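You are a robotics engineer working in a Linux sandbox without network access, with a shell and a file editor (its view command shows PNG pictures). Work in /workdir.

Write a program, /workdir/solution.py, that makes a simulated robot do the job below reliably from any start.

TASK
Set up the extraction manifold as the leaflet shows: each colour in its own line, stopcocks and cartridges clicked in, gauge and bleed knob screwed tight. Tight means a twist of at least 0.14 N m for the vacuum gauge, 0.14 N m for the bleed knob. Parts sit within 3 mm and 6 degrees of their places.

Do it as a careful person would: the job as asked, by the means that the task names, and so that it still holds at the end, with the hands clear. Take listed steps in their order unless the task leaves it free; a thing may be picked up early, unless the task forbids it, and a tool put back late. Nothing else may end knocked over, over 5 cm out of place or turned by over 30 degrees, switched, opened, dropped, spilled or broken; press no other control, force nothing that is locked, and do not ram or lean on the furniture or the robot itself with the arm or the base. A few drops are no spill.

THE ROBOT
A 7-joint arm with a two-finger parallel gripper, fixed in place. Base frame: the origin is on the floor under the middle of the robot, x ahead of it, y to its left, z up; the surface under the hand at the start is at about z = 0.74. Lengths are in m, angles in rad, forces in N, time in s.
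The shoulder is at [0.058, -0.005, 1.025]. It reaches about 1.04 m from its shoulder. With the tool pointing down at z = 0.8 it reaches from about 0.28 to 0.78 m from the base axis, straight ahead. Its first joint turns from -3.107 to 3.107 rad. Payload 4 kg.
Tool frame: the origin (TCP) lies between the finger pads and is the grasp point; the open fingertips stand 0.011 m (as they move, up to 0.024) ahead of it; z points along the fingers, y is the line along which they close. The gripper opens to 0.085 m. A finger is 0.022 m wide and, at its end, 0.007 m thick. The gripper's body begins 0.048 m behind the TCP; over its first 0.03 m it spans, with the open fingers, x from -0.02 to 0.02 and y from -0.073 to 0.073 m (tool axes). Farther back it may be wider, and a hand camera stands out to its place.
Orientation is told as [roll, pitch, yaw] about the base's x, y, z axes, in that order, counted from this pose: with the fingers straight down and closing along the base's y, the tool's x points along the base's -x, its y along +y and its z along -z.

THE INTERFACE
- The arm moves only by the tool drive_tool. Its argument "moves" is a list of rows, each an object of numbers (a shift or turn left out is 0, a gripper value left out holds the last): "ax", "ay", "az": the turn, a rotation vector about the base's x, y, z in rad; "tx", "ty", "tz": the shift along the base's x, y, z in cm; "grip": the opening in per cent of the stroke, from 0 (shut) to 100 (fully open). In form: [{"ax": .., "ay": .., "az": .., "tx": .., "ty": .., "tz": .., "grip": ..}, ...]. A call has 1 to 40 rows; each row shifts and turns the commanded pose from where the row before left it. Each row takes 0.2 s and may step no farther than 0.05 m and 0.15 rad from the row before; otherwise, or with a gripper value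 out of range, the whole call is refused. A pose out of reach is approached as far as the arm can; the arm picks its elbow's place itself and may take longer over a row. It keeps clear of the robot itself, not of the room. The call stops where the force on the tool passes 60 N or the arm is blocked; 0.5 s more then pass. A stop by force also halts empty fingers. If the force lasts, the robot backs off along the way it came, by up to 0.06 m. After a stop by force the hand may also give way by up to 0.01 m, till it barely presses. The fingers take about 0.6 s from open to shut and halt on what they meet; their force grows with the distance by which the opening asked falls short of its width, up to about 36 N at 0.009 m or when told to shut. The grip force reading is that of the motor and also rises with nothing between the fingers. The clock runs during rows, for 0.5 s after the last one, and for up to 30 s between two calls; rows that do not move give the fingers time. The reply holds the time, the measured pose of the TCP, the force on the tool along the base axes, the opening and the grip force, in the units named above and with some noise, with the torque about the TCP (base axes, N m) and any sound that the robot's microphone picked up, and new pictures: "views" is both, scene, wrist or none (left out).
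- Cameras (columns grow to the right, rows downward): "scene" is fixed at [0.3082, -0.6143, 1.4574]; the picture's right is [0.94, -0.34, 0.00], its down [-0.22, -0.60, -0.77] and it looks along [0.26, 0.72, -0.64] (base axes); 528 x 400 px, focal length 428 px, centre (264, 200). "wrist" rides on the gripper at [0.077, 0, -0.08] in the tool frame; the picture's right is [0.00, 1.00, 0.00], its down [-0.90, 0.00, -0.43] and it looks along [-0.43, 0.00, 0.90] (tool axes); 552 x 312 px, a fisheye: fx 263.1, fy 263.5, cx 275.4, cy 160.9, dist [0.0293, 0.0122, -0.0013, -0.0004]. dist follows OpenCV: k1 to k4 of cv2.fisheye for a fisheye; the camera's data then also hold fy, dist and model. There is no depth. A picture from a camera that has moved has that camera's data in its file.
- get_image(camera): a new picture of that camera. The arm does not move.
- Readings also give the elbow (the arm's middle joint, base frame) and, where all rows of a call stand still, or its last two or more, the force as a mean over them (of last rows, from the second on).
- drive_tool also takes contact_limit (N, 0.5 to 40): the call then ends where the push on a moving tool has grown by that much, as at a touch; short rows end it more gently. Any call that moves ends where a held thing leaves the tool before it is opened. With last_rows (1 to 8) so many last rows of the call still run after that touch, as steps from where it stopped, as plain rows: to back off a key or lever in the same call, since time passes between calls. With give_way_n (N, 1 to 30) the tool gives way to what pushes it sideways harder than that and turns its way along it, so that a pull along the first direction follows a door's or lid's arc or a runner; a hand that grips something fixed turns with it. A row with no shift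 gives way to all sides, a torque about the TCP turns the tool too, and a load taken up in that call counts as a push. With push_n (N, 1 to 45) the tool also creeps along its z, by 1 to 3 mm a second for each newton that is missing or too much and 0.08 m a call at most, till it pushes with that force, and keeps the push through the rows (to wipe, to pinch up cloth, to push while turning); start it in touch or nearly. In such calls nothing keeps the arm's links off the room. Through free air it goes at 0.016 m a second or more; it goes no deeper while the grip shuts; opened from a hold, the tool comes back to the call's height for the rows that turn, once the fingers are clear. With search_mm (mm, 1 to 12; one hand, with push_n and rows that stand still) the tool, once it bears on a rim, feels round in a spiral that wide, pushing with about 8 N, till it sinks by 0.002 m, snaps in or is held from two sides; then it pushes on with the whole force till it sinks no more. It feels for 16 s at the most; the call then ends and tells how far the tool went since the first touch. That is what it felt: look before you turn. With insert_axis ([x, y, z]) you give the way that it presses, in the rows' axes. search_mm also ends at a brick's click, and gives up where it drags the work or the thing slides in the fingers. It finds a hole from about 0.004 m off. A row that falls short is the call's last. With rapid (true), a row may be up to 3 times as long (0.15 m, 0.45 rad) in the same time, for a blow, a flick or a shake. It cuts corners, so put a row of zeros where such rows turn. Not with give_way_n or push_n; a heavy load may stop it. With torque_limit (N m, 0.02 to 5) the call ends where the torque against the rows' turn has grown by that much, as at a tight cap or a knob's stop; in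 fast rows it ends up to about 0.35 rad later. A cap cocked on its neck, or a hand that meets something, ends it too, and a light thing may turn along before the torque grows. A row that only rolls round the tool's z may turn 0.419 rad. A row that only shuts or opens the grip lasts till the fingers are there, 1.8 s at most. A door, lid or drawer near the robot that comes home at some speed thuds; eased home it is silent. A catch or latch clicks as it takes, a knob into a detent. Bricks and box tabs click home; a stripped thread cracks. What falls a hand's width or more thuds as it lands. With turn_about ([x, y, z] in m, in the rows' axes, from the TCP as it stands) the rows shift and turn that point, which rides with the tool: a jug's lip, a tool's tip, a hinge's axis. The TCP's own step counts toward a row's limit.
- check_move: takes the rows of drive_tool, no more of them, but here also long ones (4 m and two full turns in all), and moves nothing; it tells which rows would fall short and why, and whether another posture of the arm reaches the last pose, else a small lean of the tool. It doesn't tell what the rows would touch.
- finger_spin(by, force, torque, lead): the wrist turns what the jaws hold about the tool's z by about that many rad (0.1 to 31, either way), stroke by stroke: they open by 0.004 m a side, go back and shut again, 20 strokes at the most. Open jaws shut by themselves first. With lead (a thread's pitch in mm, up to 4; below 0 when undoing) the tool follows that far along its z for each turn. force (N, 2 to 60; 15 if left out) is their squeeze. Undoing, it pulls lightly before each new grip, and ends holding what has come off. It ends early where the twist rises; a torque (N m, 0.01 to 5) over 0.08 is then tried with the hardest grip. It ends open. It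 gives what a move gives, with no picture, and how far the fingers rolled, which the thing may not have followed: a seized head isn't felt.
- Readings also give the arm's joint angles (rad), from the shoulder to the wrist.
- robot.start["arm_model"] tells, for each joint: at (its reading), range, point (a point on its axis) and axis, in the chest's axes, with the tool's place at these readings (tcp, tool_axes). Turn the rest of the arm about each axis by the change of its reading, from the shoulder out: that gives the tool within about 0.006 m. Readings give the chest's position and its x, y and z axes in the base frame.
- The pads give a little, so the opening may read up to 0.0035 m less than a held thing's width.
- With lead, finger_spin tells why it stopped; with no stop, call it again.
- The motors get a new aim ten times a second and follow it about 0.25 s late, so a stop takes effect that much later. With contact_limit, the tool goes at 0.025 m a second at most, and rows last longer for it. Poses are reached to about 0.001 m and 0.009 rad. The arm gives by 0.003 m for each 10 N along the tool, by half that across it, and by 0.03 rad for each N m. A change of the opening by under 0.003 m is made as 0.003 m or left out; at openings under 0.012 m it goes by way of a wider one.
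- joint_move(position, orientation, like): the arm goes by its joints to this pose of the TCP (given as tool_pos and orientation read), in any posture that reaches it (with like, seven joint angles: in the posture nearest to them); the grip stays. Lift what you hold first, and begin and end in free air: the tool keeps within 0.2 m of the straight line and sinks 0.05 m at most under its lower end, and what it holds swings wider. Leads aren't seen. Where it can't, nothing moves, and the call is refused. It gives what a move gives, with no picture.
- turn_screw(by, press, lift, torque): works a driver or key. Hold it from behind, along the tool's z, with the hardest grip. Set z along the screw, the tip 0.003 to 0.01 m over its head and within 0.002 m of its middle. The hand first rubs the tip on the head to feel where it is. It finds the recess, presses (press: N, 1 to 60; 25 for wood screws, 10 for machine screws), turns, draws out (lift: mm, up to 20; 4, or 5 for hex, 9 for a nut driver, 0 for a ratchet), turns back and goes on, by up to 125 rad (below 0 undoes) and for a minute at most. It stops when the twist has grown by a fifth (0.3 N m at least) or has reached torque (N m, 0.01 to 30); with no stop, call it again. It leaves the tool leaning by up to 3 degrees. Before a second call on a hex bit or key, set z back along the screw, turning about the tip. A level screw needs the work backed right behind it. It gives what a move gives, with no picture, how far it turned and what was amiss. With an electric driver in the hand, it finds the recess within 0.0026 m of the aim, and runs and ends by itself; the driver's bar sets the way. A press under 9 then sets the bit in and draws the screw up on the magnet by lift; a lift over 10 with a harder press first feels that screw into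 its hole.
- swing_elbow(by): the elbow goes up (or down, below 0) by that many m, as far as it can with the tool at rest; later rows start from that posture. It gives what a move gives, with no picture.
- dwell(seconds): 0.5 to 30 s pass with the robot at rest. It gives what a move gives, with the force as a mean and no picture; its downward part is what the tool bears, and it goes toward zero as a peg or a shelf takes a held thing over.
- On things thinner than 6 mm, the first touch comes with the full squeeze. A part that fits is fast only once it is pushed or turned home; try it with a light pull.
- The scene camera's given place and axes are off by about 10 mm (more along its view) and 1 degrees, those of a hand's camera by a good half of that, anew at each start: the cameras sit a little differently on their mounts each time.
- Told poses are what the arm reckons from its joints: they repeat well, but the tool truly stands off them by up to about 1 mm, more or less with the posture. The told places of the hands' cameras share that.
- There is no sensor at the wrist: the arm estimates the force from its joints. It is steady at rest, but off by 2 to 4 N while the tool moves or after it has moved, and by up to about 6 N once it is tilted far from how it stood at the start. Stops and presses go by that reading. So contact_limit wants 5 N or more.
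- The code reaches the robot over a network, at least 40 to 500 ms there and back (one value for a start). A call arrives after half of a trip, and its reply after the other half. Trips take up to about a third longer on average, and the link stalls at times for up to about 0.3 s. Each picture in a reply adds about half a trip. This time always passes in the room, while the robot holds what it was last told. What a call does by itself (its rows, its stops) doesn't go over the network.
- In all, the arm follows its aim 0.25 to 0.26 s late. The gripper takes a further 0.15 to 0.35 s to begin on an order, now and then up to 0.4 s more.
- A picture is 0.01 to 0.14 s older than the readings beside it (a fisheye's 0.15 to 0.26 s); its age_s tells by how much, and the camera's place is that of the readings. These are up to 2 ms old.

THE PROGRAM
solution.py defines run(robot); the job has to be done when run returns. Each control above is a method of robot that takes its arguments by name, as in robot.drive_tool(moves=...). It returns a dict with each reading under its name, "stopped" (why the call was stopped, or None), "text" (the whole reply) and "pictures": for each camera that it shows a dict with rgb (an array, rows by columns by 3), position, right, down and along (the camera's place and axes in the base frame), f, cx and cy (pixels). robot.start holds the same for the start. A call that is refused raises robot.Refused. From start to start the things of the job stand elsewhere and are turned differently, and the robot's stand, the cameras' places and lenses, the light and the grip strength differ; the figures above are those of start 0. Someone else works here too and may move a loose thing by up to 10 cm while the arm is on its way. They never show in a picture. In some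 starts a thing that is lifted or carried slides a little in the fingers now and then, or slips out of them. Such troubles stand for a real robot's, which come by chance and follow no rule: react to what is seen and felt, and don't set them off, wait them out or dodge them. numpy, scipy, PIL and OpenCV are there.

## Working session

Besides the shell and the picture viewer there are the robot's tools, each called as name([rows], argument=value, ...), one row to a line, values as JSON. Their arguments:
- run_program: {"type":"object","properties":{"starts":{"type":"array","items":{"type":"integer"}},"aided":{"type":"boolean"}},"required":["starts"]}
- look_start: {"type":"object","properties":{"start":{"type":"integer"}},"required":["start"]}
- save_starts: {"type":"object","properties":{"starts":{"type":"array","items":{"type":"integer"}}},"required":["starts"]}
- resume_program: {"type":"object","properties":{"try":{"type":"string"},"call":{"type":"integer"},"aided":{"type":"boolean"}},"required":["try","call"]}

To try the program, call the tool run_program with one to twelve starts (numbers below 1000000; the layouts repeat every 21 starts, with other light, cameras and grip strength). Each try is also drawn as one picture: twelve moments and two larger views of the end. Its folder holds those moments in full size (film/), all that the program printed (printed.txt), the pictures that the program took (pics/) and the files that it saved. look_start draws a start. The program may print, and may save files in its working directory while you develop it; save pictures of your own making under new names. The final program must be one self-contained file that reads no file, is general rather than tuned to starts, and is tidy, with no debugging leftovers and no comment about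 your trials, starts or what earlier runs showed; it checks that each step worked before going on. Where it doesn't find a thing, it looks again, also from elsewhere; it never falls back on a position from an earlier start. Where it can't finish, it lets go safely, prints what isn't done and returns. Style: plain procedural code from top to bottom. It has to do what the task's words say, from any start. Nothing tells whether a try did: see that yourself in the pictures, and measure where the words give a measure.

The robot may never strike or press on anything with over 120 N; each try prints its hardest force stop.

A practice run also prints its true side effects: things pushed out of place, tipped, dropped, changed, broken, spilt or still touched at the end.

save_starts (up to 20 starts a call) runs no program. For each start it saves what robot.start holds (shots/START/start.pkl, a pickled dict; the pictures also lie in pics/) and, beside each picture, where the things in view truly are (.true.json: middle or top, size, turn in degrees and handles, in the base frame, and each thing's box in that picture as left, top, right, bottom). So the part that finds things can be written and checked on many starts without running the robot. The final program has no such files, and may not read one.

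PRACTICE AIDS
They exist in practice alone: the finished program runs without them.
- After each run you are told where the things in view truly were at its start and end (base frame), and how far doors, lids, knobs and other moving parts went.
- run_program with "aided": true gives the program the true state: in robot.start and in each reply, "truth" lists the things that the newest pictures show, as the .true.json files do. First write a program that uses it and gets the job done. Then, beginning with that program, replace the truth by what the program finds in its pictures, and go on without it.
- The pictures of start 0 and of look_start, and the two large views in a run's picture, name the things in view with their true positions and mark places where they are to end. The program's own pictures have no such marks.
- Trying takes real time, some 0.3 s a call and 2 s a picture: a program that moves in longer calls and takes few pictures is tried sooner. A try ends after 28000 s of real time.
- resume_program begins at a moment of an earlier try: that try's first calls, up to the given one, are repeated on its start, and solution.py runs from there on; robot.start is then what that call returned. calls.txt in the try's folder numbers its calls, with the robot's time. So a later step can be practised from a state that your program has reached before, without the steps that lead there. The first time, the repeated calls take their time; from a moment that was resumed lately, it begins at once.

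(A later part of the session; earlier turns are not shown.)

View /workdir/v/m.png

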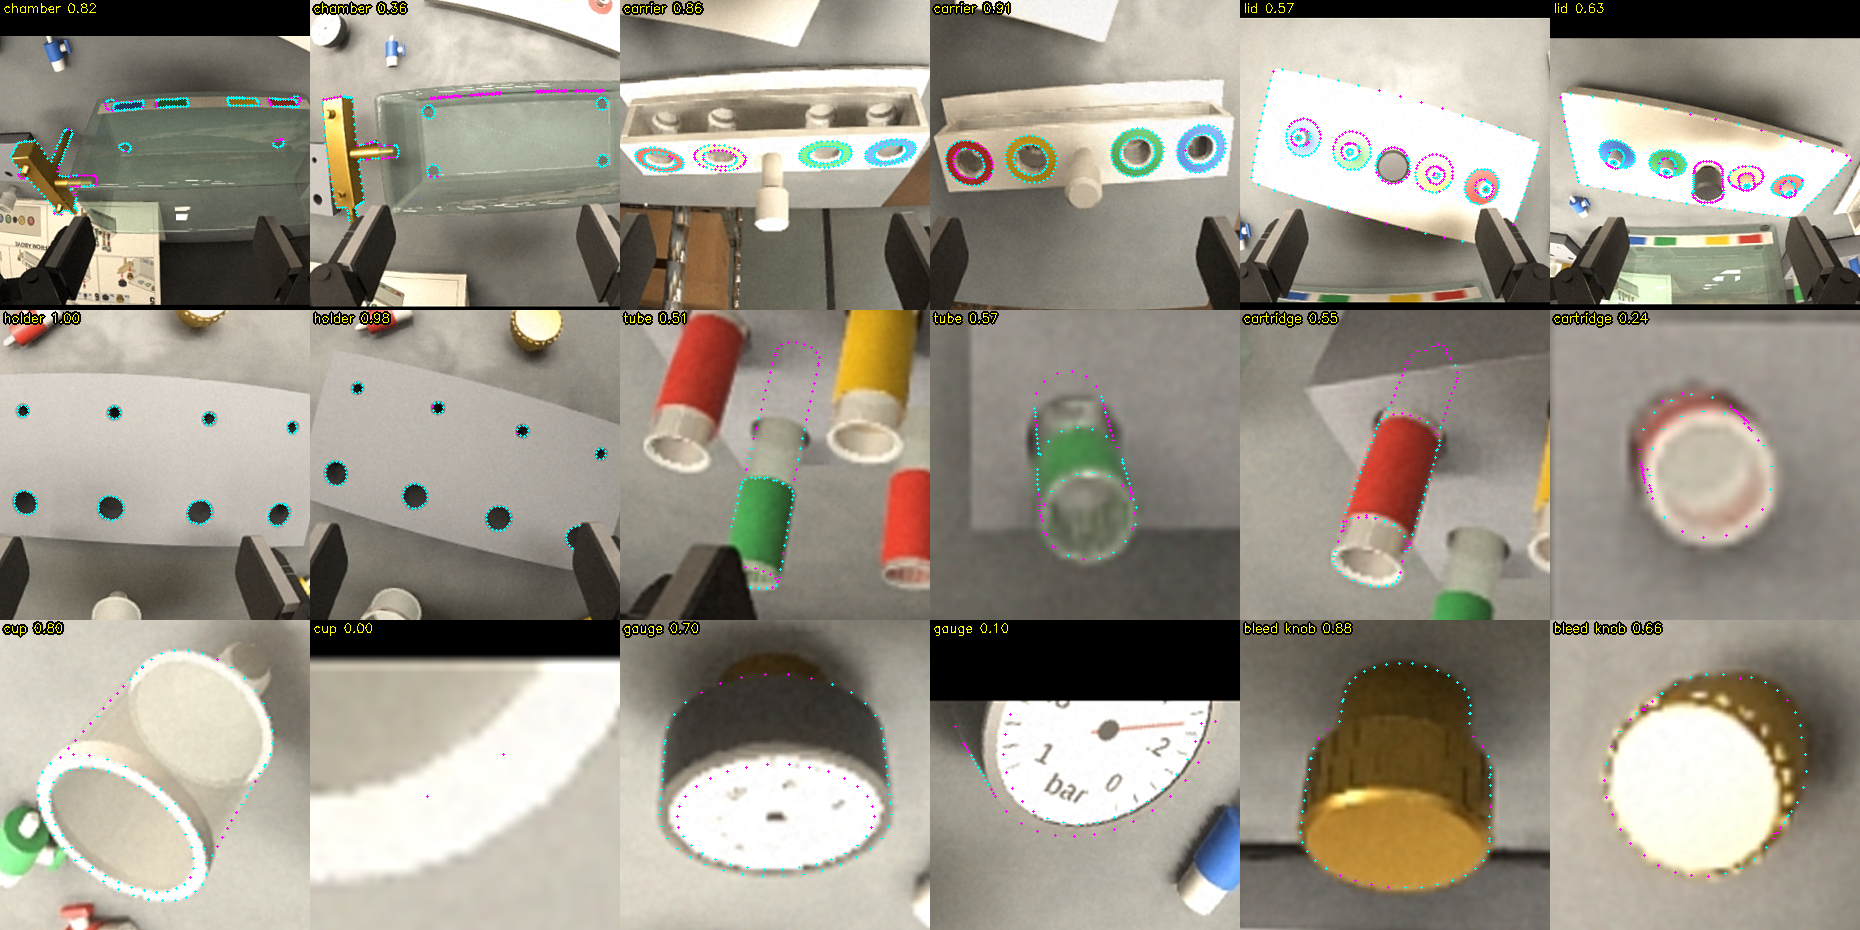

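```bash
cd /workdir && ls && cat src/a_shapes.py
```

```text
ba0.py
cam.py
ch12.npy
crop.py
dev.py
ex.py
lib0.py
lib1.py
m1.py
m2.py
m3.py
m4.py
m5.py
meas.py
mont.py
mos.py
mount12.npy
pics
runs
shots
solution.py
src
start0
t1.py
v
zoom.py
"""Sets up the extraction manifold as its leaflet shows.

Every thing is described by a few cylinders and boxes. The same description serves to find
it in the hand camera's pictures (by fitting its edges) and to keep the hand clear of it.
Poses are 4 x 4 matrices; a part's origin is the middle of its foot, its z points up.
"""
import itertools

import cv2
import numpy as np
from scipy.spatial.transform import Rotation

TABLE = 0.74
UP = np.array([0.0, 0.0, 1.0])

# What a surface looks like. Where two meet, the earlier one tells what edge to look for.
RED, YELLOW, GREEN, BLUE, DARK, BRIGHT, PALE, PLAIN, GLASS = range(9)
COLOURS = ("red", "yellow", "green", "blue")
HUES = ((0, 24), (46, 24), (130, 55), (220, 40))    # middle and half width, degrees
LINES = (-0.072, -0.032, 0.032, 0.072)              # along the chamber, in the colours' order
STUDS = {"bleed knob": (0.1603, -0.036), "gauge": (0.1603, 0.032)}


class Stuck(Exception):
    """A step that can't be done."""


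# ---------------------------------------------------------------- poses

def pose(x=0.0, y=0.0, z=0.0, yaw=0.0, pitch=0.0):
    """A shift, then a turn about z, then a turn about the new y."""
    c, s, cp, sp = np.cos(yaw), np.sin(yaw), np.cos(pitch), np.sin(pitch)
    return np.array([[c * cp, -s, c * sp, x], [s * cp, c, s * sp, y], [-sp, 0, cp, z], [0, 0, 0, 1.0]])


def screw(step):
    """The pose of a shift (step[:3]) and a rotation vector (step[3:])."""
    T = pose(*step[:3])
    T[:3, :3] = cv2.Rodrigues(np.array(step[3:], float))[0]
    return T


def unscrew(T):
    return np.r_[T[:3, 3], Rotation.from_matrix(T[:3, :3]).as_rotvec()]


def inverse(T):
    back = np.eye(4)
    back[:3, :3], back[:3, 3] = T[:3, :3].T, -T[:3, :3].T @ T[:3, 3]
    return back


def apply(T, points):
    return np.asarray(points) @ T[:3, :3].T + T[:3, 3]


def raised(T, height):
    return pose(z=height) @ T


def yaw_of(T):
    """The turn about the vertical, told by the y axis, which leaning leaves level."""
    return np.arctan2(-T[0, 1], T[1, 1])


def wrap(angle):
    return (angle + np.pi) % (2 * np.pi) - np.pi


def apart(A, B):
    return np.linalg.norm(A[:3, 3] - B[:3, 3])


# ---------------------------------------------------------------- shapes

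def cylinder(radius, z0, z1, look, x=0.0, y=0.0, frame=np.eye(4)):
    return frame @ pose(x, y, (z0 + z1) / 2), (radius, radius, (z1 - z0) / 2), True, look


def disc(radius, z, look, x=0.0, y=0.0):
    return cylinder(radius, z - 0.0001, z + 0.0001, look, x, y)


def box(x0, x1, y0, y1, z0, z1, look, frame=np.eye(4)):
    low, high = np.array([x0, y0, z0]), np.array([x1, y1, z1])
    return frame @ pose(*(low + high) / 2), abs(high - low) / 2, False, look


def solids(pieces):
    """Pieces as arrays: their frames, half sizes, whether they are round, and looks."""
    return tuple(np.array(column) for column in zip(*pieces))


def placed(shape, T):
    return (T @ shape[0],) + shape[1:]


def joined(shapes):
    return tuple(np.concatenate(column) for column in zip(*shapes))


def picked(shape, which):
    return tuple(column[which] for column in shape)


def shape_of(kind, colour=None):
    lines = list(enumerate(LINES))
    along_x, along_y = pose(pitch=np.pi / 2), pose(yaw=np.pi / 2, pitch=np.pi / 2)
    if kind == "chamber":
        pieces = [box(-.108, .108, s * .0365, s * .0445, 0, .108, GLASS) for s in (-1, 1)]
        pieces += [box(s * .100, s * .108, -.0445, .0445, 0, .108, GLASS) for s in (-1, 1)]
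        pieces += [disc(.007, .0005, DARK, s * .0952, t * .0321) for s in (-1, 1) for t in (-1, 1)]
        pieces += [box(x - .014, x + .014, -.0447, -.0445, .0158, .0273, c) for c, x in lines]
        pieces += [cylinder(.004, .0805, .0905, YELLOW, *xy) for xy in STUDS.values()]
        pieces += [box(.150, .171, -.0495, .045, .0626, .0805, YELLOW),
                   cylinder(.005, .108, .150, YELLOW, frame=pose(z=.0715) @ along_x),
                   cylinder(.004, .045, .069, YELLOW, frame=pose(.1603, 0, .0715) @ along_y),
                   cylinder(.005, 0, .0626, YELLOW, .1603, 0)]
    elif kind == "carrier":
        pieces = [box(-.0985, .0985, -.0345, .0345, 0, .006, PLAIN),
                  box(-.0985, .0985, -.018, .018, .006, .0422, PLAIN), cylinder(.009, .0422, .086, PLAIN)]
        pieces += [disc(.0157, .0424, c, x) for c, x in lines] + [disc(.0103, .0425, PLAIN, x) for x in LINES]
    elif kind == "lid":
        pieces = [box(-.098, .098, -.0345, .0345, 0, .007, PLAIN), box(-.112, .112, -.048, .048, .007, .0182, PLAIN),
                  box(-.112, .112, -.048, .048, .0182, .0184, BRIGHT), cylinder(.011, .0185, .041, DARK)]
        for c, x in lines:
            pieces += [disc(.01425, .0185, c, x), cylinder(.006, .0186, .027, PALE, x), disc(.0022, .027, DARK, x)]
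    elif kind == "tube":
        pieces = [cylinder(.0075, 0, .052, PALE), cylinder(.008, .052, .0795, colour), disc(.0076, .0798, PALE)]
    elif kind == "cartridge":
        pieces = [cylinder(.002, 0, .008, PALE), cylinder(.007, .008, .032, PALE),
                  cylinder(.008, .032, .062, colour), cylinder(.0075, .062, .070, PALE)]
    elif kind == "stopcock":
        pieces = [cylinder(.002, 0, .008, PALE), cylinder(.007, .008, .025, colour), cylinder(.006, .025, .035, PALE),
                  cylinder(.003, -.0115, 0, PALE, frame=pose(z=.0165) @ along_y),
                  box(-.0025, .0025, -.014, -.0115, .0095, .0235, colour), disc(.0022, .035, DARK)]
    elif kind == "cup":
        pieces = [cylinder(.005, 0, .02, PLAIN), cylinder(.0142, .02, .0478, PALE),
                  disc(.015, .0479, BRIGHT), disc(.0128, .048, PALE)]
    elif kind == "gauge":
        pieces = [cylinder(.010, 0, .012, PLAIN), cylinder(.020, .012, .0279, DARK), disc(.017, .028, BRIGHT)]
    elif kind == "bleed knob":
        pieces = [cylinder(.010, 0, .012, YELLOW), cylinder(.0135, .012, .025, YELLOW)]
    elif kind == "holder":
        pieces = [box(-.089, .089, -.044, .044, 0, .0179, PLAIN)]
        pieces += [disc(r, .018, DARK, x, y) for x in (-.069, -.023, .023, .069)
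                   for y, r in ((-.024, .003), (.024, .0066))]
    elif kind == "leaflet":
        pieces = [box(0, .004, -.21, .21, 0, .297, BRIGHT, pose(pitch=0.49))]
    elif kind == "apparatus":
        pieces = [cylinder(.02, .17, .19, RED), cylinder(.02, .17, .19, BLUE, 0, -.07)]
    return solids(pieces)


def distances(shape, points):
    """How far each point lies outside each piece (points by pieces)."""
    frames, halves, rounds, _ = shape
    local = np.einsum("npi,pij->npj", points[:, None] - frames[:, :3, 3], frames[:, :3, :3], optimize=True)
    out = abs(local) - halves
    out[:, rounds, 0] = np.hypot(local[:, rounds, 0], local[:, rounds, 1]) - halves[rounds, 0]
    out[:, rounds, 1] = -1
    return np.linalg.norm(np.maximum(out, 0), axis=2) + np.minimum(out.max(2), 0)


def cast(shape, eye, targets):
    """The piece that each ray from the eye meets first (-1: none), and where (1: at the target)."""
    frames, halves, rounds, _ = shape
    start = np.einsum("pi,pij->pj", eye - frames[:, :3, 3], frames[:, :3, :3])
    way = ((targets - eye) @ frames[:, :3, :3]) + 1e-12
    start, halves = start[:, None], halves[:, None]
    one, other = (-halves - start) / way, (halves - start) / way
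    enter, leave = np.minimum(one, other).max(2), np.maximum(one, other).min(2)
    a, b = (way[..., :2] ** 2).sum(2), (way * start)[..., :2].sum(2)
    square = b * b - a * ((start[..., :2] ** 2).sum(2) - halves[..., 0] ** 2)
    root = np.sqrt(np.maximum(square, 0))
    enter[rounds] = np.maximum(enter, (-b - root) / a)[rounds]
    leave[rounds] = np.where(square > 0, np.minimum(leave, (root - b) / a), -1)[rounds]
    enter[(enter > leave) | (enter < 0)] = np.inf
    depth = enter.min(0)
    return np.where(np.isfinite(depth), enter.argmin(0), -1), depth


def outlines(shape, eye):
    """Points along the pieces' edges as the eye sees them, with tangents and their piece."""
    found = []
    for i, (frame, half, is_round, look) in enumerate(zip(*shape)):
        if look == GLASS:
            continue
        local_eye = apply(inverse(frame), eye)
        spacing = 0.012 * np.linalg.norm(local_eye)
        levels = (half[2],) if half[2] < 0.0005 else (half[2], -half[2])
        strokes = []
        if is_round:
            count = int(np.clip(6.3 * half[0] / spacing, 8, 32))
            turn = np.arange(count) * 2 * np.pi / count
            c, s, zero = np.cos(turn), np.sin(turn), np.zeros(count)
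            for z in levels:
                found.append((apply(frame, np.c_[half[0] * c, half[0] * s, zero + z]),
                              np.c_[-s, c, zero] @ frame[:3, :3].T, np.full(count, i)))
            spread = np.arccos(min(1, half[0] / np.hypot(*local_eye[:2])))
            for side in np.arctan2(local_eye[1], local_eye[0]) + np.array([-spread, spread]):
                strokes.append(((half[0] * np.cos(side), half[0] * np.sin(side), 0), 2))
        else:
            for s in (-1, 1):
                strokes += [((0, s * half[1], z), 0) for z in levels] + [((s * half[0], 0, z), 1) for z in levels]
                strokes += [((s * half[0], t * half[1], 0), 2) for t in (-1, 1)]
        for middle, axis in strokes:
            count = int(min(2 * half[axis] / spacing, 14))
            if count:
                steps = ((np.arange(count) + 0.5) / count * 2 - 1)[:, None] * half[axis] * np.eye(3)[axis]
                found.append((apply(frame, middle + steps), np.tile(frame[:3, axis], (count, 1)), np.full(count, i)))
    return joined(found)


def edges(shape, eye):
    """The edges that show: points, a step across each, and the look that the step leaves."""
    points, tangents, owner = outlines(shape, eye)
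    across = np.cross(tangents, points - eye)
    across *= 0.0003 / (np.linalg.norm(across, axis=1)[:, None] + 1e-12)
    opaque = np.flatnonzero(shape[3] != GLASS)
    piece, depth = cast(picked(shape, opaque), eye, np.r_[points - across, points + across])
    piece, depth = np.where(piece < 0, -1, opaque[piece]).reshape(2, -1), depth.reshape(2, -1)
    looks = np.where(piece < 0, PLAIN, shape[3][piece])
    own = piece == owner
    shows = (own[0] != own[1]) & (np.where(own[0], depth[1], depth[0]) > 0.985) & (looks[0] != looks[1])
    across[looks[1] < looks[0]] *= -1
    return points[shows], across[shows], looks.min(0)[shows]


# ---------------------------------------------------------------- the hand

OPEN = 0.0853
CAMERA = np.array([0.077, 0.0, -0.08])
SIGHT = np.array([-0.432, 0.0, 0.902])


def fingertip(gap):
    """How far the fingertips stand ahead of the TCP."""
    return np.sqrt(0.0575 ** 2 - (0.037 - (OPEN - gap) / 2) ** 2) - 0.033


def fingers(gap):
    """The fingers in the tool's frame."""
    tip, pieces = fingertip(gap), []
    for side in (-1, 1):
        for width, thickness, front, back in ((.011, .008, 0, .018), (.012, .015, .018, .032), (.0145, .032, .032, .075)):
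            pieces.append(box(-width, width, side * gap / 2, side * (gap / 2 + thickness), tip - back, tip - front, PLAIN))
    return solids(pieces)
```

```bash
cd /workdir && cat src/b_vision.py && cat dev.py && cat t1.py && cat lib1.py
```

```text
# ---------------------------------------------------------------- pictures

def develop(raw, tool, gap):
    """A hand camera's picture as layers (the four colours, lightness) with its pose."""
    rgb = raw["rgb"].astype(np.float32) / 255
    sample = rgb[10:200:3, 40:-40:3].reshape(-1, 3)
    sample = sample[(sample.min(1) > 0.15) & (sample.max(1) < 0.95)]
    gain = np.ones(3, np.float32)
    for tolerance in (0.3, 0.12, 0.06):
        shown = sample * gain
        grey = sample[np.ptp(shown, axis=1) < tolerance * shown.max(1)]
        if len(grey) > 50:
            gain = np.median(grey.max(1)[:, None] / grey, axis=0)
    rgb = cv2.GaussianBlur(np.minimum(rgb * gain, 1), (0, 0), 0.6)
    hue, saturation, value = cv2.split(cv2.cvtColor(rgb, cv2.COLOR_RGB2HSV))
    layers = [saturation * value * np.clip(2 - 2 * abs((hue - middle + 180) % 360 - 180) / width, 0, 1)
              for middle, width in HUES]
    u, _, vt = np.linalg.svd(np.array([raw["right"], raw["down"], raw["along"]], float).T)
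    told = pose(*raw["position"])
    told[:3, :3] = u @ vt
    return {"layers": np.array(layers + [rgb.mean(2)], np.float32), "told": told, "pose": told, "tool": tool,
            "fingers": placed(fingers(gap), tool), "dist": raw["dist"],
            "focal": np.array([raw["f"], raw["fy"]]), "centre": np.array([raw["cx"], raw["cy"]])}


def project(picture, points):
    q = apply(inverse(picture["pose"]), points)
    radius = np.hypot(q[..., 0], q[..., 1]) + 1e-9
    angle = np.arctan2(radius, q[..., 2])
    a2, (k1, k2, k3, k4) = np.minimum(angle * angle, 2), picture["dist"]
    bent = angle * (1 + a2 * (k1 + a2 * (k2 + a2 * (k3 + a2 * k4))))
    return picture["centre"] + picture["focal"] * q[..., :2] * (bent / radius)[..., None]


def framed(picture, pixels, border=4):
    height, width = picture["layers"].shape[1:]
    u, v = pixels[..., 0], pixels[..., 1]
    return ((u > border) & (u < width - border) & (v > border) & (v < height - border)
            & (np.hypot(u - width / 2, v - height / 2) < 0.52 * width))


def measure(picture, shape, reach, blockers):
    """Looks for the shape's edges within reach (pixels).

    Gives their points, their offsets in pixels, the offsets' change with the points, and
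    whether an edge was found.
    """
    eye = picture["pose"][:3, 3]
    points, across, looks = edges(shape, eye)
    pixels = project(picture, points)
    normal = project(picture, points + across) - pixels
    length = np.linalg.norm(normal, axis=1)[:, None]
    normal /= length
    free = framed(picture, pixels)
    for side in (-1.5, 1.5):
        free &= cast(joined([picture["fingers"]] + blockers), eye, points + side * across / length)[1] > 1
    points, looks, pixels, normal = points[free], looks[free], pixels[free], normal[free]
    if not len(points):
        return points, np.zeros(0), points, np.zeros(0, bool)
    steps = np.arange(-reach - 1, reach + 1.01, 0.5)
    where = (pixels[:, None] + steps[:, None] * normal[:, None]).astype(np.float32)
    height, width = picture["layers"].shape[1:]
    rows = np.clip(where[..., 1], 0, height - 1) + (np.minimum(looks, DARK) * height)[:, None].astype(np.float32)
    profile = cv2.remap(picture["layers"].reshape(-1, width), where[..., 0], rows, cv2.INTER_LINEAR,
                        borderMode=cv2.BORDER_REPLICATE)
    drop, steps = profile[:, :-2] - profile[:, 2:], steps[1:-1]
    drop[looks == DARK] *= -1
    drop[looks == PALE] = abs(drop[looks == PALE])
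    peaks = (drop[:, 1:-1] >= drop[:, :-2]) & (drop[:, 1:-1] >= drop[:, 2:])
    best = (peaks * drop[:, 1:-1] / (1 + (steps[1:-1] / reach) ** 2)).argmax(1) + 1
    each = np.arange(len(best))
    before, peak, after = (drop[each, best + k] for k in (-1, 0, 1))
    offsets = steps[best] + 0.25 * np.clip((after - before) / (2 * peak - before - after + 1e-6), -1, 1)
    found = peaks[each, best - 1] & (peak > 0.02)
    slopes = np.stack([((project(picture, points + 1e-4 * axis) - pixels) * normal).sum(1) / 1e-4
                       for axis in np.eye(3)], 1)
    return points, offsets, slopes, found


def equations(sighting, frame, reach):
    """Weighted rows that tell the sighting's offsets from a small screw in the frame."""
    points, offsets, slopes, found = sighting
    slopes = slopes @ frame[:3, :3]
    rows = np.c_[slopes, np.cross(apply(inverse(frame), points), slopes)]
    weight = found * np.sqrt(min(1, 40 / max(found.sum(), 1))) / max(0.4, reach / 4)
    return rows * weight[:, None], offsets * weight, found


def solve(rows, offsets, spreads, so_far):
    """The step that explains most of the offsets, keeping the sum of steps within its spreads."""
    trust, step = np.ones(len(offsets)), np.zeros(len(spreads))
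    scale = 1.5 * np.median(abs(offsets[offsets != 0])) if offsets.any() else 1
    for shrink in (1, 0.8, 0.6, 0.5):
        trust = 1 / (1 + ((offsets - rows @ step) / max(scale * shrink * 2, 0.3)) ** 2)
        scaled = rows * spreads
        step = spreads * np.linalg.solve(scaled.T @ (scaled * trust[:, None]) + np.eye(len(spreads)),
                                         scaled.T @ (trust * offsets) - so_far / np.maximum(spreads, 1e-9))
    return step


def fit(shape, T, pictures, spreads, frame=None, reaches=(6, 4, 2.5, 1.5), blockers=()):
    """Moves the shape from T onto its edges in the pictures.

    The spreads tell how far it may shift along and turn about the axes of the frame (by default
    upright ones through its origin). Gives the pose and the share of its edges that were met.
    """
    frame = pose(*T[:3, 3], yaw_of(T)) if frame is None else frame
    spreads, total, start = np.array(spreads, float), np.zeros(6), inverse(frame) @ T
    for reach in reaches:
        here = frame @ screw(total)
        sightings = [measure(p, placed(shape, here @ start), reach, list(blockers)) for p in pictures]
        rows, offsets, _ = joined([equations(s, pose(*here[:3, 3]) @ screw(np.r_[0, 0, 0, unscrew(frame)[3:]]), reach)
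                                   for s in sightings])
        if len(offsets) < 8:
            return T, 0.0
        total = total + solve(rows, offsets, spreads, total)
    _, offsets, _, found = joined(sightings)
    return frame @ screw(total) @ start, np.mean(found & (abs(offsets) < 0.9))
import glob,json,sys,time,pickle
def use(*names):
    g=sys._getframe(1).f_globals
    for n in names: exec(compile(open(f'/workdir/src/{n}.py').read(),n,'exec'),g)
use('a_shapes','b_vision')
np.set_printoptions(precision=4,suppress=True,linewidth=170)
NOM=np.eye(4); NOM[:3,3]=CAMERA; NOM[:3,:3]=np.array([[0,1,0],[-0.902,0,-0.432],[-0.432,0,0.902]]).T
def pic(f,gap=OPEN,mount=None):
    raw=json.load(open(f.replace('.png','.json'))); raw['rgb']=cv2.imread(f)[:,:,::-1].copy()
    p=develop(raw,np.eye(4),gap); p['tool']=p['told']@inverse(NOM); p['fingers']=placed(fingers(gap),p['tool']); p['rgb']=raw['rgb']
    if mount is not None: p['pose']=p['told']@screw(mount)
    return p
M12=np.load('/workdir/mount12.npy')
def P(run,n,gap=OPEN,mount=M12): return pic(glob.glob(f'/workdir/runs/{run:03d}_*/pics/{n:03d}_wrist.png')[0],gap,mount)
def overlay(p,shapes,size=400,margin=12,blockers=[],text=''):
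    ms=[measure(p,s,1.5,blockers) for s in shapes]; pts=np.concatenate([m[0] for m in ms]); good=np.concatenate([m[3]&(abs(m[1])<.9) for m in ms])
    uv=project(p,pts) if len(pts) else np.array([[0,0],[552,312.]])
    c=(uv.min(0)+uv.max(0))/2; h=np.ptp(uv,axis=0).max()/2+margin; k=size/(2*h)
    A=np.array([[k,0,size/2-k*c[0]],[0,k,size/2-k*c[1]]]); im=cv2.warpAffine(p['rgb'][:,:,::-1].copy(),A,(size,size),flags=cv2.INTER_CUBIC)
    for u,g in zip(uv@A[:,:2].T+A[:,2],good): cv2.circle(im,tuple(u.round().astype(int).tolist()),1,(255,255,0) if g else (255,0,255),-1)
    cv2.putText(im,text,(3,12),0,0.42,(0,0,0),3); cv2.putText(im,text,(3,12),0,0.42,(0,255,255),1)
    return im
def tile(ims,cols,out='/workdir/v/m.png'):
    ims=list(ims)
    while len(ims)%cols: ims.append(np.zeros_like(ims[0]))
    cv2.imwrite(out,np.vstack([np.hstack(ims[i:i+cols]) for i in range(0,len(ims),cols)]))
def lying(x,y,z,hub,roll,mid): return pose(x,y,z,hub,np.pi/2)@pose(z=-mid,yaw=roll)
from dev import *
D=np.radians
items=[('chamber',None,pose(.560,.1187,.74,D(-87.06))),('carrier',None,pose(.3876,.3226,.74,D(-174.6))),('lid',None,pose(.3936,.1385,.74,D(-105.4))),('holder',None,pose(.6004,-.1871,.74,D(-93.3))),
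('tube',GREEN,pose(.650,.291,.744)),('cartridge',RED,pose(.602,.286,.744)),('cup',None,pose(.406,-.2,.74)),('gauge',None,pose(.4325,-.092,.74)),('bleed knob',None,pose(.517,-.166,.74))]
ps=[pic(f,OPEN,M12) for f in sorted(glob.glob('runs/006*/pics/*wrist.png')) if int(f.split('/')[-1][:3])<29]+[pic(f,OPEN,M12) for f in sorted(glob.glob('runs/004*/pics/*wrist.png'))]
ims=[]
for k,c,T in items:
    sh=shape_of(k,c); q=T[:3,3]+[0,0,.03]; big=k in('chamber','lid','carrier','holder')
    order=sorted(ps,key=lambda p:np.linalg.norm(p['pose'][:3,3]-q)*(1+(np.linalg.norm(project(p,q)-[275,140])/(120 if big else 250))**2))
    for p in order[:2]:
        t=time.time(); F,s=fit(sh,T,[p],[.01,.01,0,0,0,.1 if big else 0]); print(k,((F-T)[:3,3]*1000).round(1),np.degrees(wrap(yaw_of(F)-yaw_of(T))).round(2),round(s,2),round(time.time()-t,3))
        ims.append(overlay(p,[placed(sh,F)],size=310,text=f'{k} {s:.2f}'))
tile(ims,6)
import numpy as np, cv2
from scipy.spatial.transform import Rotation as Rot
np.set_printoptions(precision=4,suppress=True,linewidth=160)
DOWN=np.diag([-1.,1,-1]); UP=np.array([0,0,1.])
SHOULDER=np.array([0.06,0,1.0248]); UPPER,FORE,HAND=0.4207,0.3144,0.3095
S={}
def rz(a): return Rot.from_rotvec([0,0,a]).as_matrix()
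def ry(a): return Rot.from_rotvec([0,a,0]).as_matrix()
def wrap(a): return (a+np.pi)%(2*np.pi)-np.pi
def attitude(yaw,pitch=0.,roll=0.): return rz(yaw)@Rot.from_rotvec([roll,pitch,0]).as_matrix()@DOWN
def angles(R):
    q=Rot.from_matrix(R@DOWN).as_quat(); yaw=wrap(2*np.arctan2(q[2],q[3]))
    t=Rot.from_matrix(rz(-yaw)@R@DOWN).as_rotvec()
    return np.array([yaw,t[1],t[0]])
def joints_for(p,R):
    w=np.asarray(p)-HAND*R[:,2]-SHOULDER; d=np.linalg.norm(w)
    c=np.clip((d*d-UPPER**2-FORE**2)/(2*UPPER*FORE),-1,1); j4=np.arccos(c)
    j1=np.arctan2(w[1],w[0]); j2=np.arctan2(np.hypot(w[0],w[1]),w[2])-np.arctan2(FORE*np.sin(j4),UPPER+FORE*c)
    M=(rz(j1)@ry(j2+j4)).T@R@rz(np.pi)
    return np.array([j1,j2,0,j4,-np.arctan2(M[1,2],M[0,2]),np.arccos(np.clip(M[2,2],-1,1)),-np.arctan2(M[2,1],-M[2,0])])
def note(r):
    S['r']=r; S['p']=np.array(r['tool_pos']); S['R']=Rot.from_euler('xyz',r['orientation']).as_matrix()@DOWN; S['q']=np.array(r['joint angles']); return r
def path(p0,Ra,j7,p1,Rb,step=0.045,ang=0.14):
    a,b=angles(Ra),angles(Rb)
    turn=wrap(b[0]-a[0]); want=joints_for(p1,Rb)[6]-j7
    turn+=2*np.pi*np.round((want-turn)/(2*np.pi))
    d=np.array([turn,b[1]-a[1],b[2]-a[2]])
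    n=int(max(1,np.ceil(np.linalg.norm(p1-p0)/step),np.ceil((abs(d[0])+np.hypot(d[1],d[2]))/ang)))
    rows=[];last=Ra
    for i in range(1,n+1):
        R=attitude(*(a+d*i/n)); w=Rot.from_matrix(R@last.T).as_rotvec(); last=R; t=100*(p1-p0)/n
        rows.append(dict(tx=t[0],ty=t[1],tz=t[2],ax=w[0],ay=w[1],az=w[2]))
    return rows
def go(robot,p,R=None,grip=None,step=0.045,still=0,**kw):
    R=(S['C'][1] if 'C' in S else S['R']) if R is None else R; p=np.array(p,float)
    if 'C' not in S or np.linalg.norm(S['C'][0]-S['p'])>0.004 or Rot.from_matrix(S['C'][1]@S['R'].T).magnitude()>0.02: S['C']=(S['p'],S['R'])
    rows=path(*S['C'],S['q'][6],p,R,step)+[{} for _ in range(still)]
    if grip is not None: rows[0]['grip']=float(np.clip(grip/0.0853*100,0,100))
    while len(rows)>40:
        note(robot.drive_tool(moves=rows[:30])); rows=rows[30:]
    r=note(robot.drive_tool(moves=rows,**kw))
    S['C']=(p,R)
    if np.linalg.norm(S['p']-p)<0.004: S['C']=((p+S['p'])/2,R)
    if r['stopped']: S['C']=(S['p'],S['R'])
    if S.get('v'): print('go',p,'err mm',((S['p']-p)*1000).round(1),'mrad',(Rot.from_matrix(S['R']@R.T).as_rotvec()*1000).round(),'q',S['q'].round(2),'F',r['ft_force'],'gap',r['finger_gap'],r['stopped'] or '',r.get('sound',''),'t',r['clock'])
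    return r
CAM=np.array([0.077,0,-0.08]); AL=np.array([-0.432,0,0.902])
def view(robot,t,d,yaw,pitch=0.,safe=0.93):
    R=attitude(yaw,pitch); p=np.array(t)-R@AL*d-R@CAM
    up=S['p'].copy(); h=max(safe,p[2],up[2]) if np.linalg.norm((p-up)[:2])>0.06 else None
    if h:
        if up[2]<h-0.001: go(robot,[up[0],up[1],h])
        if p[2]<h-0.001: go(robot,[p[0],p[1],h],R)
    return go(robot,p,R,views='wrist',still=1)
def tip(gap): return 0.011+np.sqrt(0.0575**2-(0.037-(0.0853-gap)/2)**2)-0.044
def show(r,tag=''):
    t=r['text'].split('\n'); print(tag,'|'.join(l for l in t if not l.startswith(('chest','elbow','joint angles','joints allow'))))
def jaws(robot,gap,**kw):
    r=note(robot.drive_tool(moves=[{'grip':float(np.clip(gap/0.0853*100,0,100))}],**kw)); print('jaws',gap,r['finger_gap'],r['grip_force'],r['ft_force']); return r
def fine(robot,p,R=None,**kw):
    R=S['R'] if R is None else R
    go(robot,p,R,**kw); S['C']=(S['p'],S['R'])
def down(robot,dz,limit=6,**kw):
    n=int(np.ceil(dz/0.004)); r=note(robot.drive_tool(moves=[{'tz':-100*dz/n}]*n,contact_limit=limit,**kw)); S['C']=(S['p'],S['R']); show(r,'down'); return r
def lift(robot,z,**kw): return go(robot,[S['p'][0],S['p'][1],z],**kw)
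def truth(r,names):
    for t in r.get('truth',[]):
        if any(n in t['name'] for n in names): print('   truth',t['name'],t['centre'],t['yaw'],t['tilt'],t['foot_top_z'],{k:v for k,v in t.items() if k not in ('name','centre','yaw','tilt','foot_top_z','size','box')})
def push(robot,n,rows=5,**kw):
    r=note(robot.drive_tool(moves=[{}]*rows,push_n=n,**kw)); S['C']=(S['p'],S['R']); show(r,'push%g'%n); return r
```

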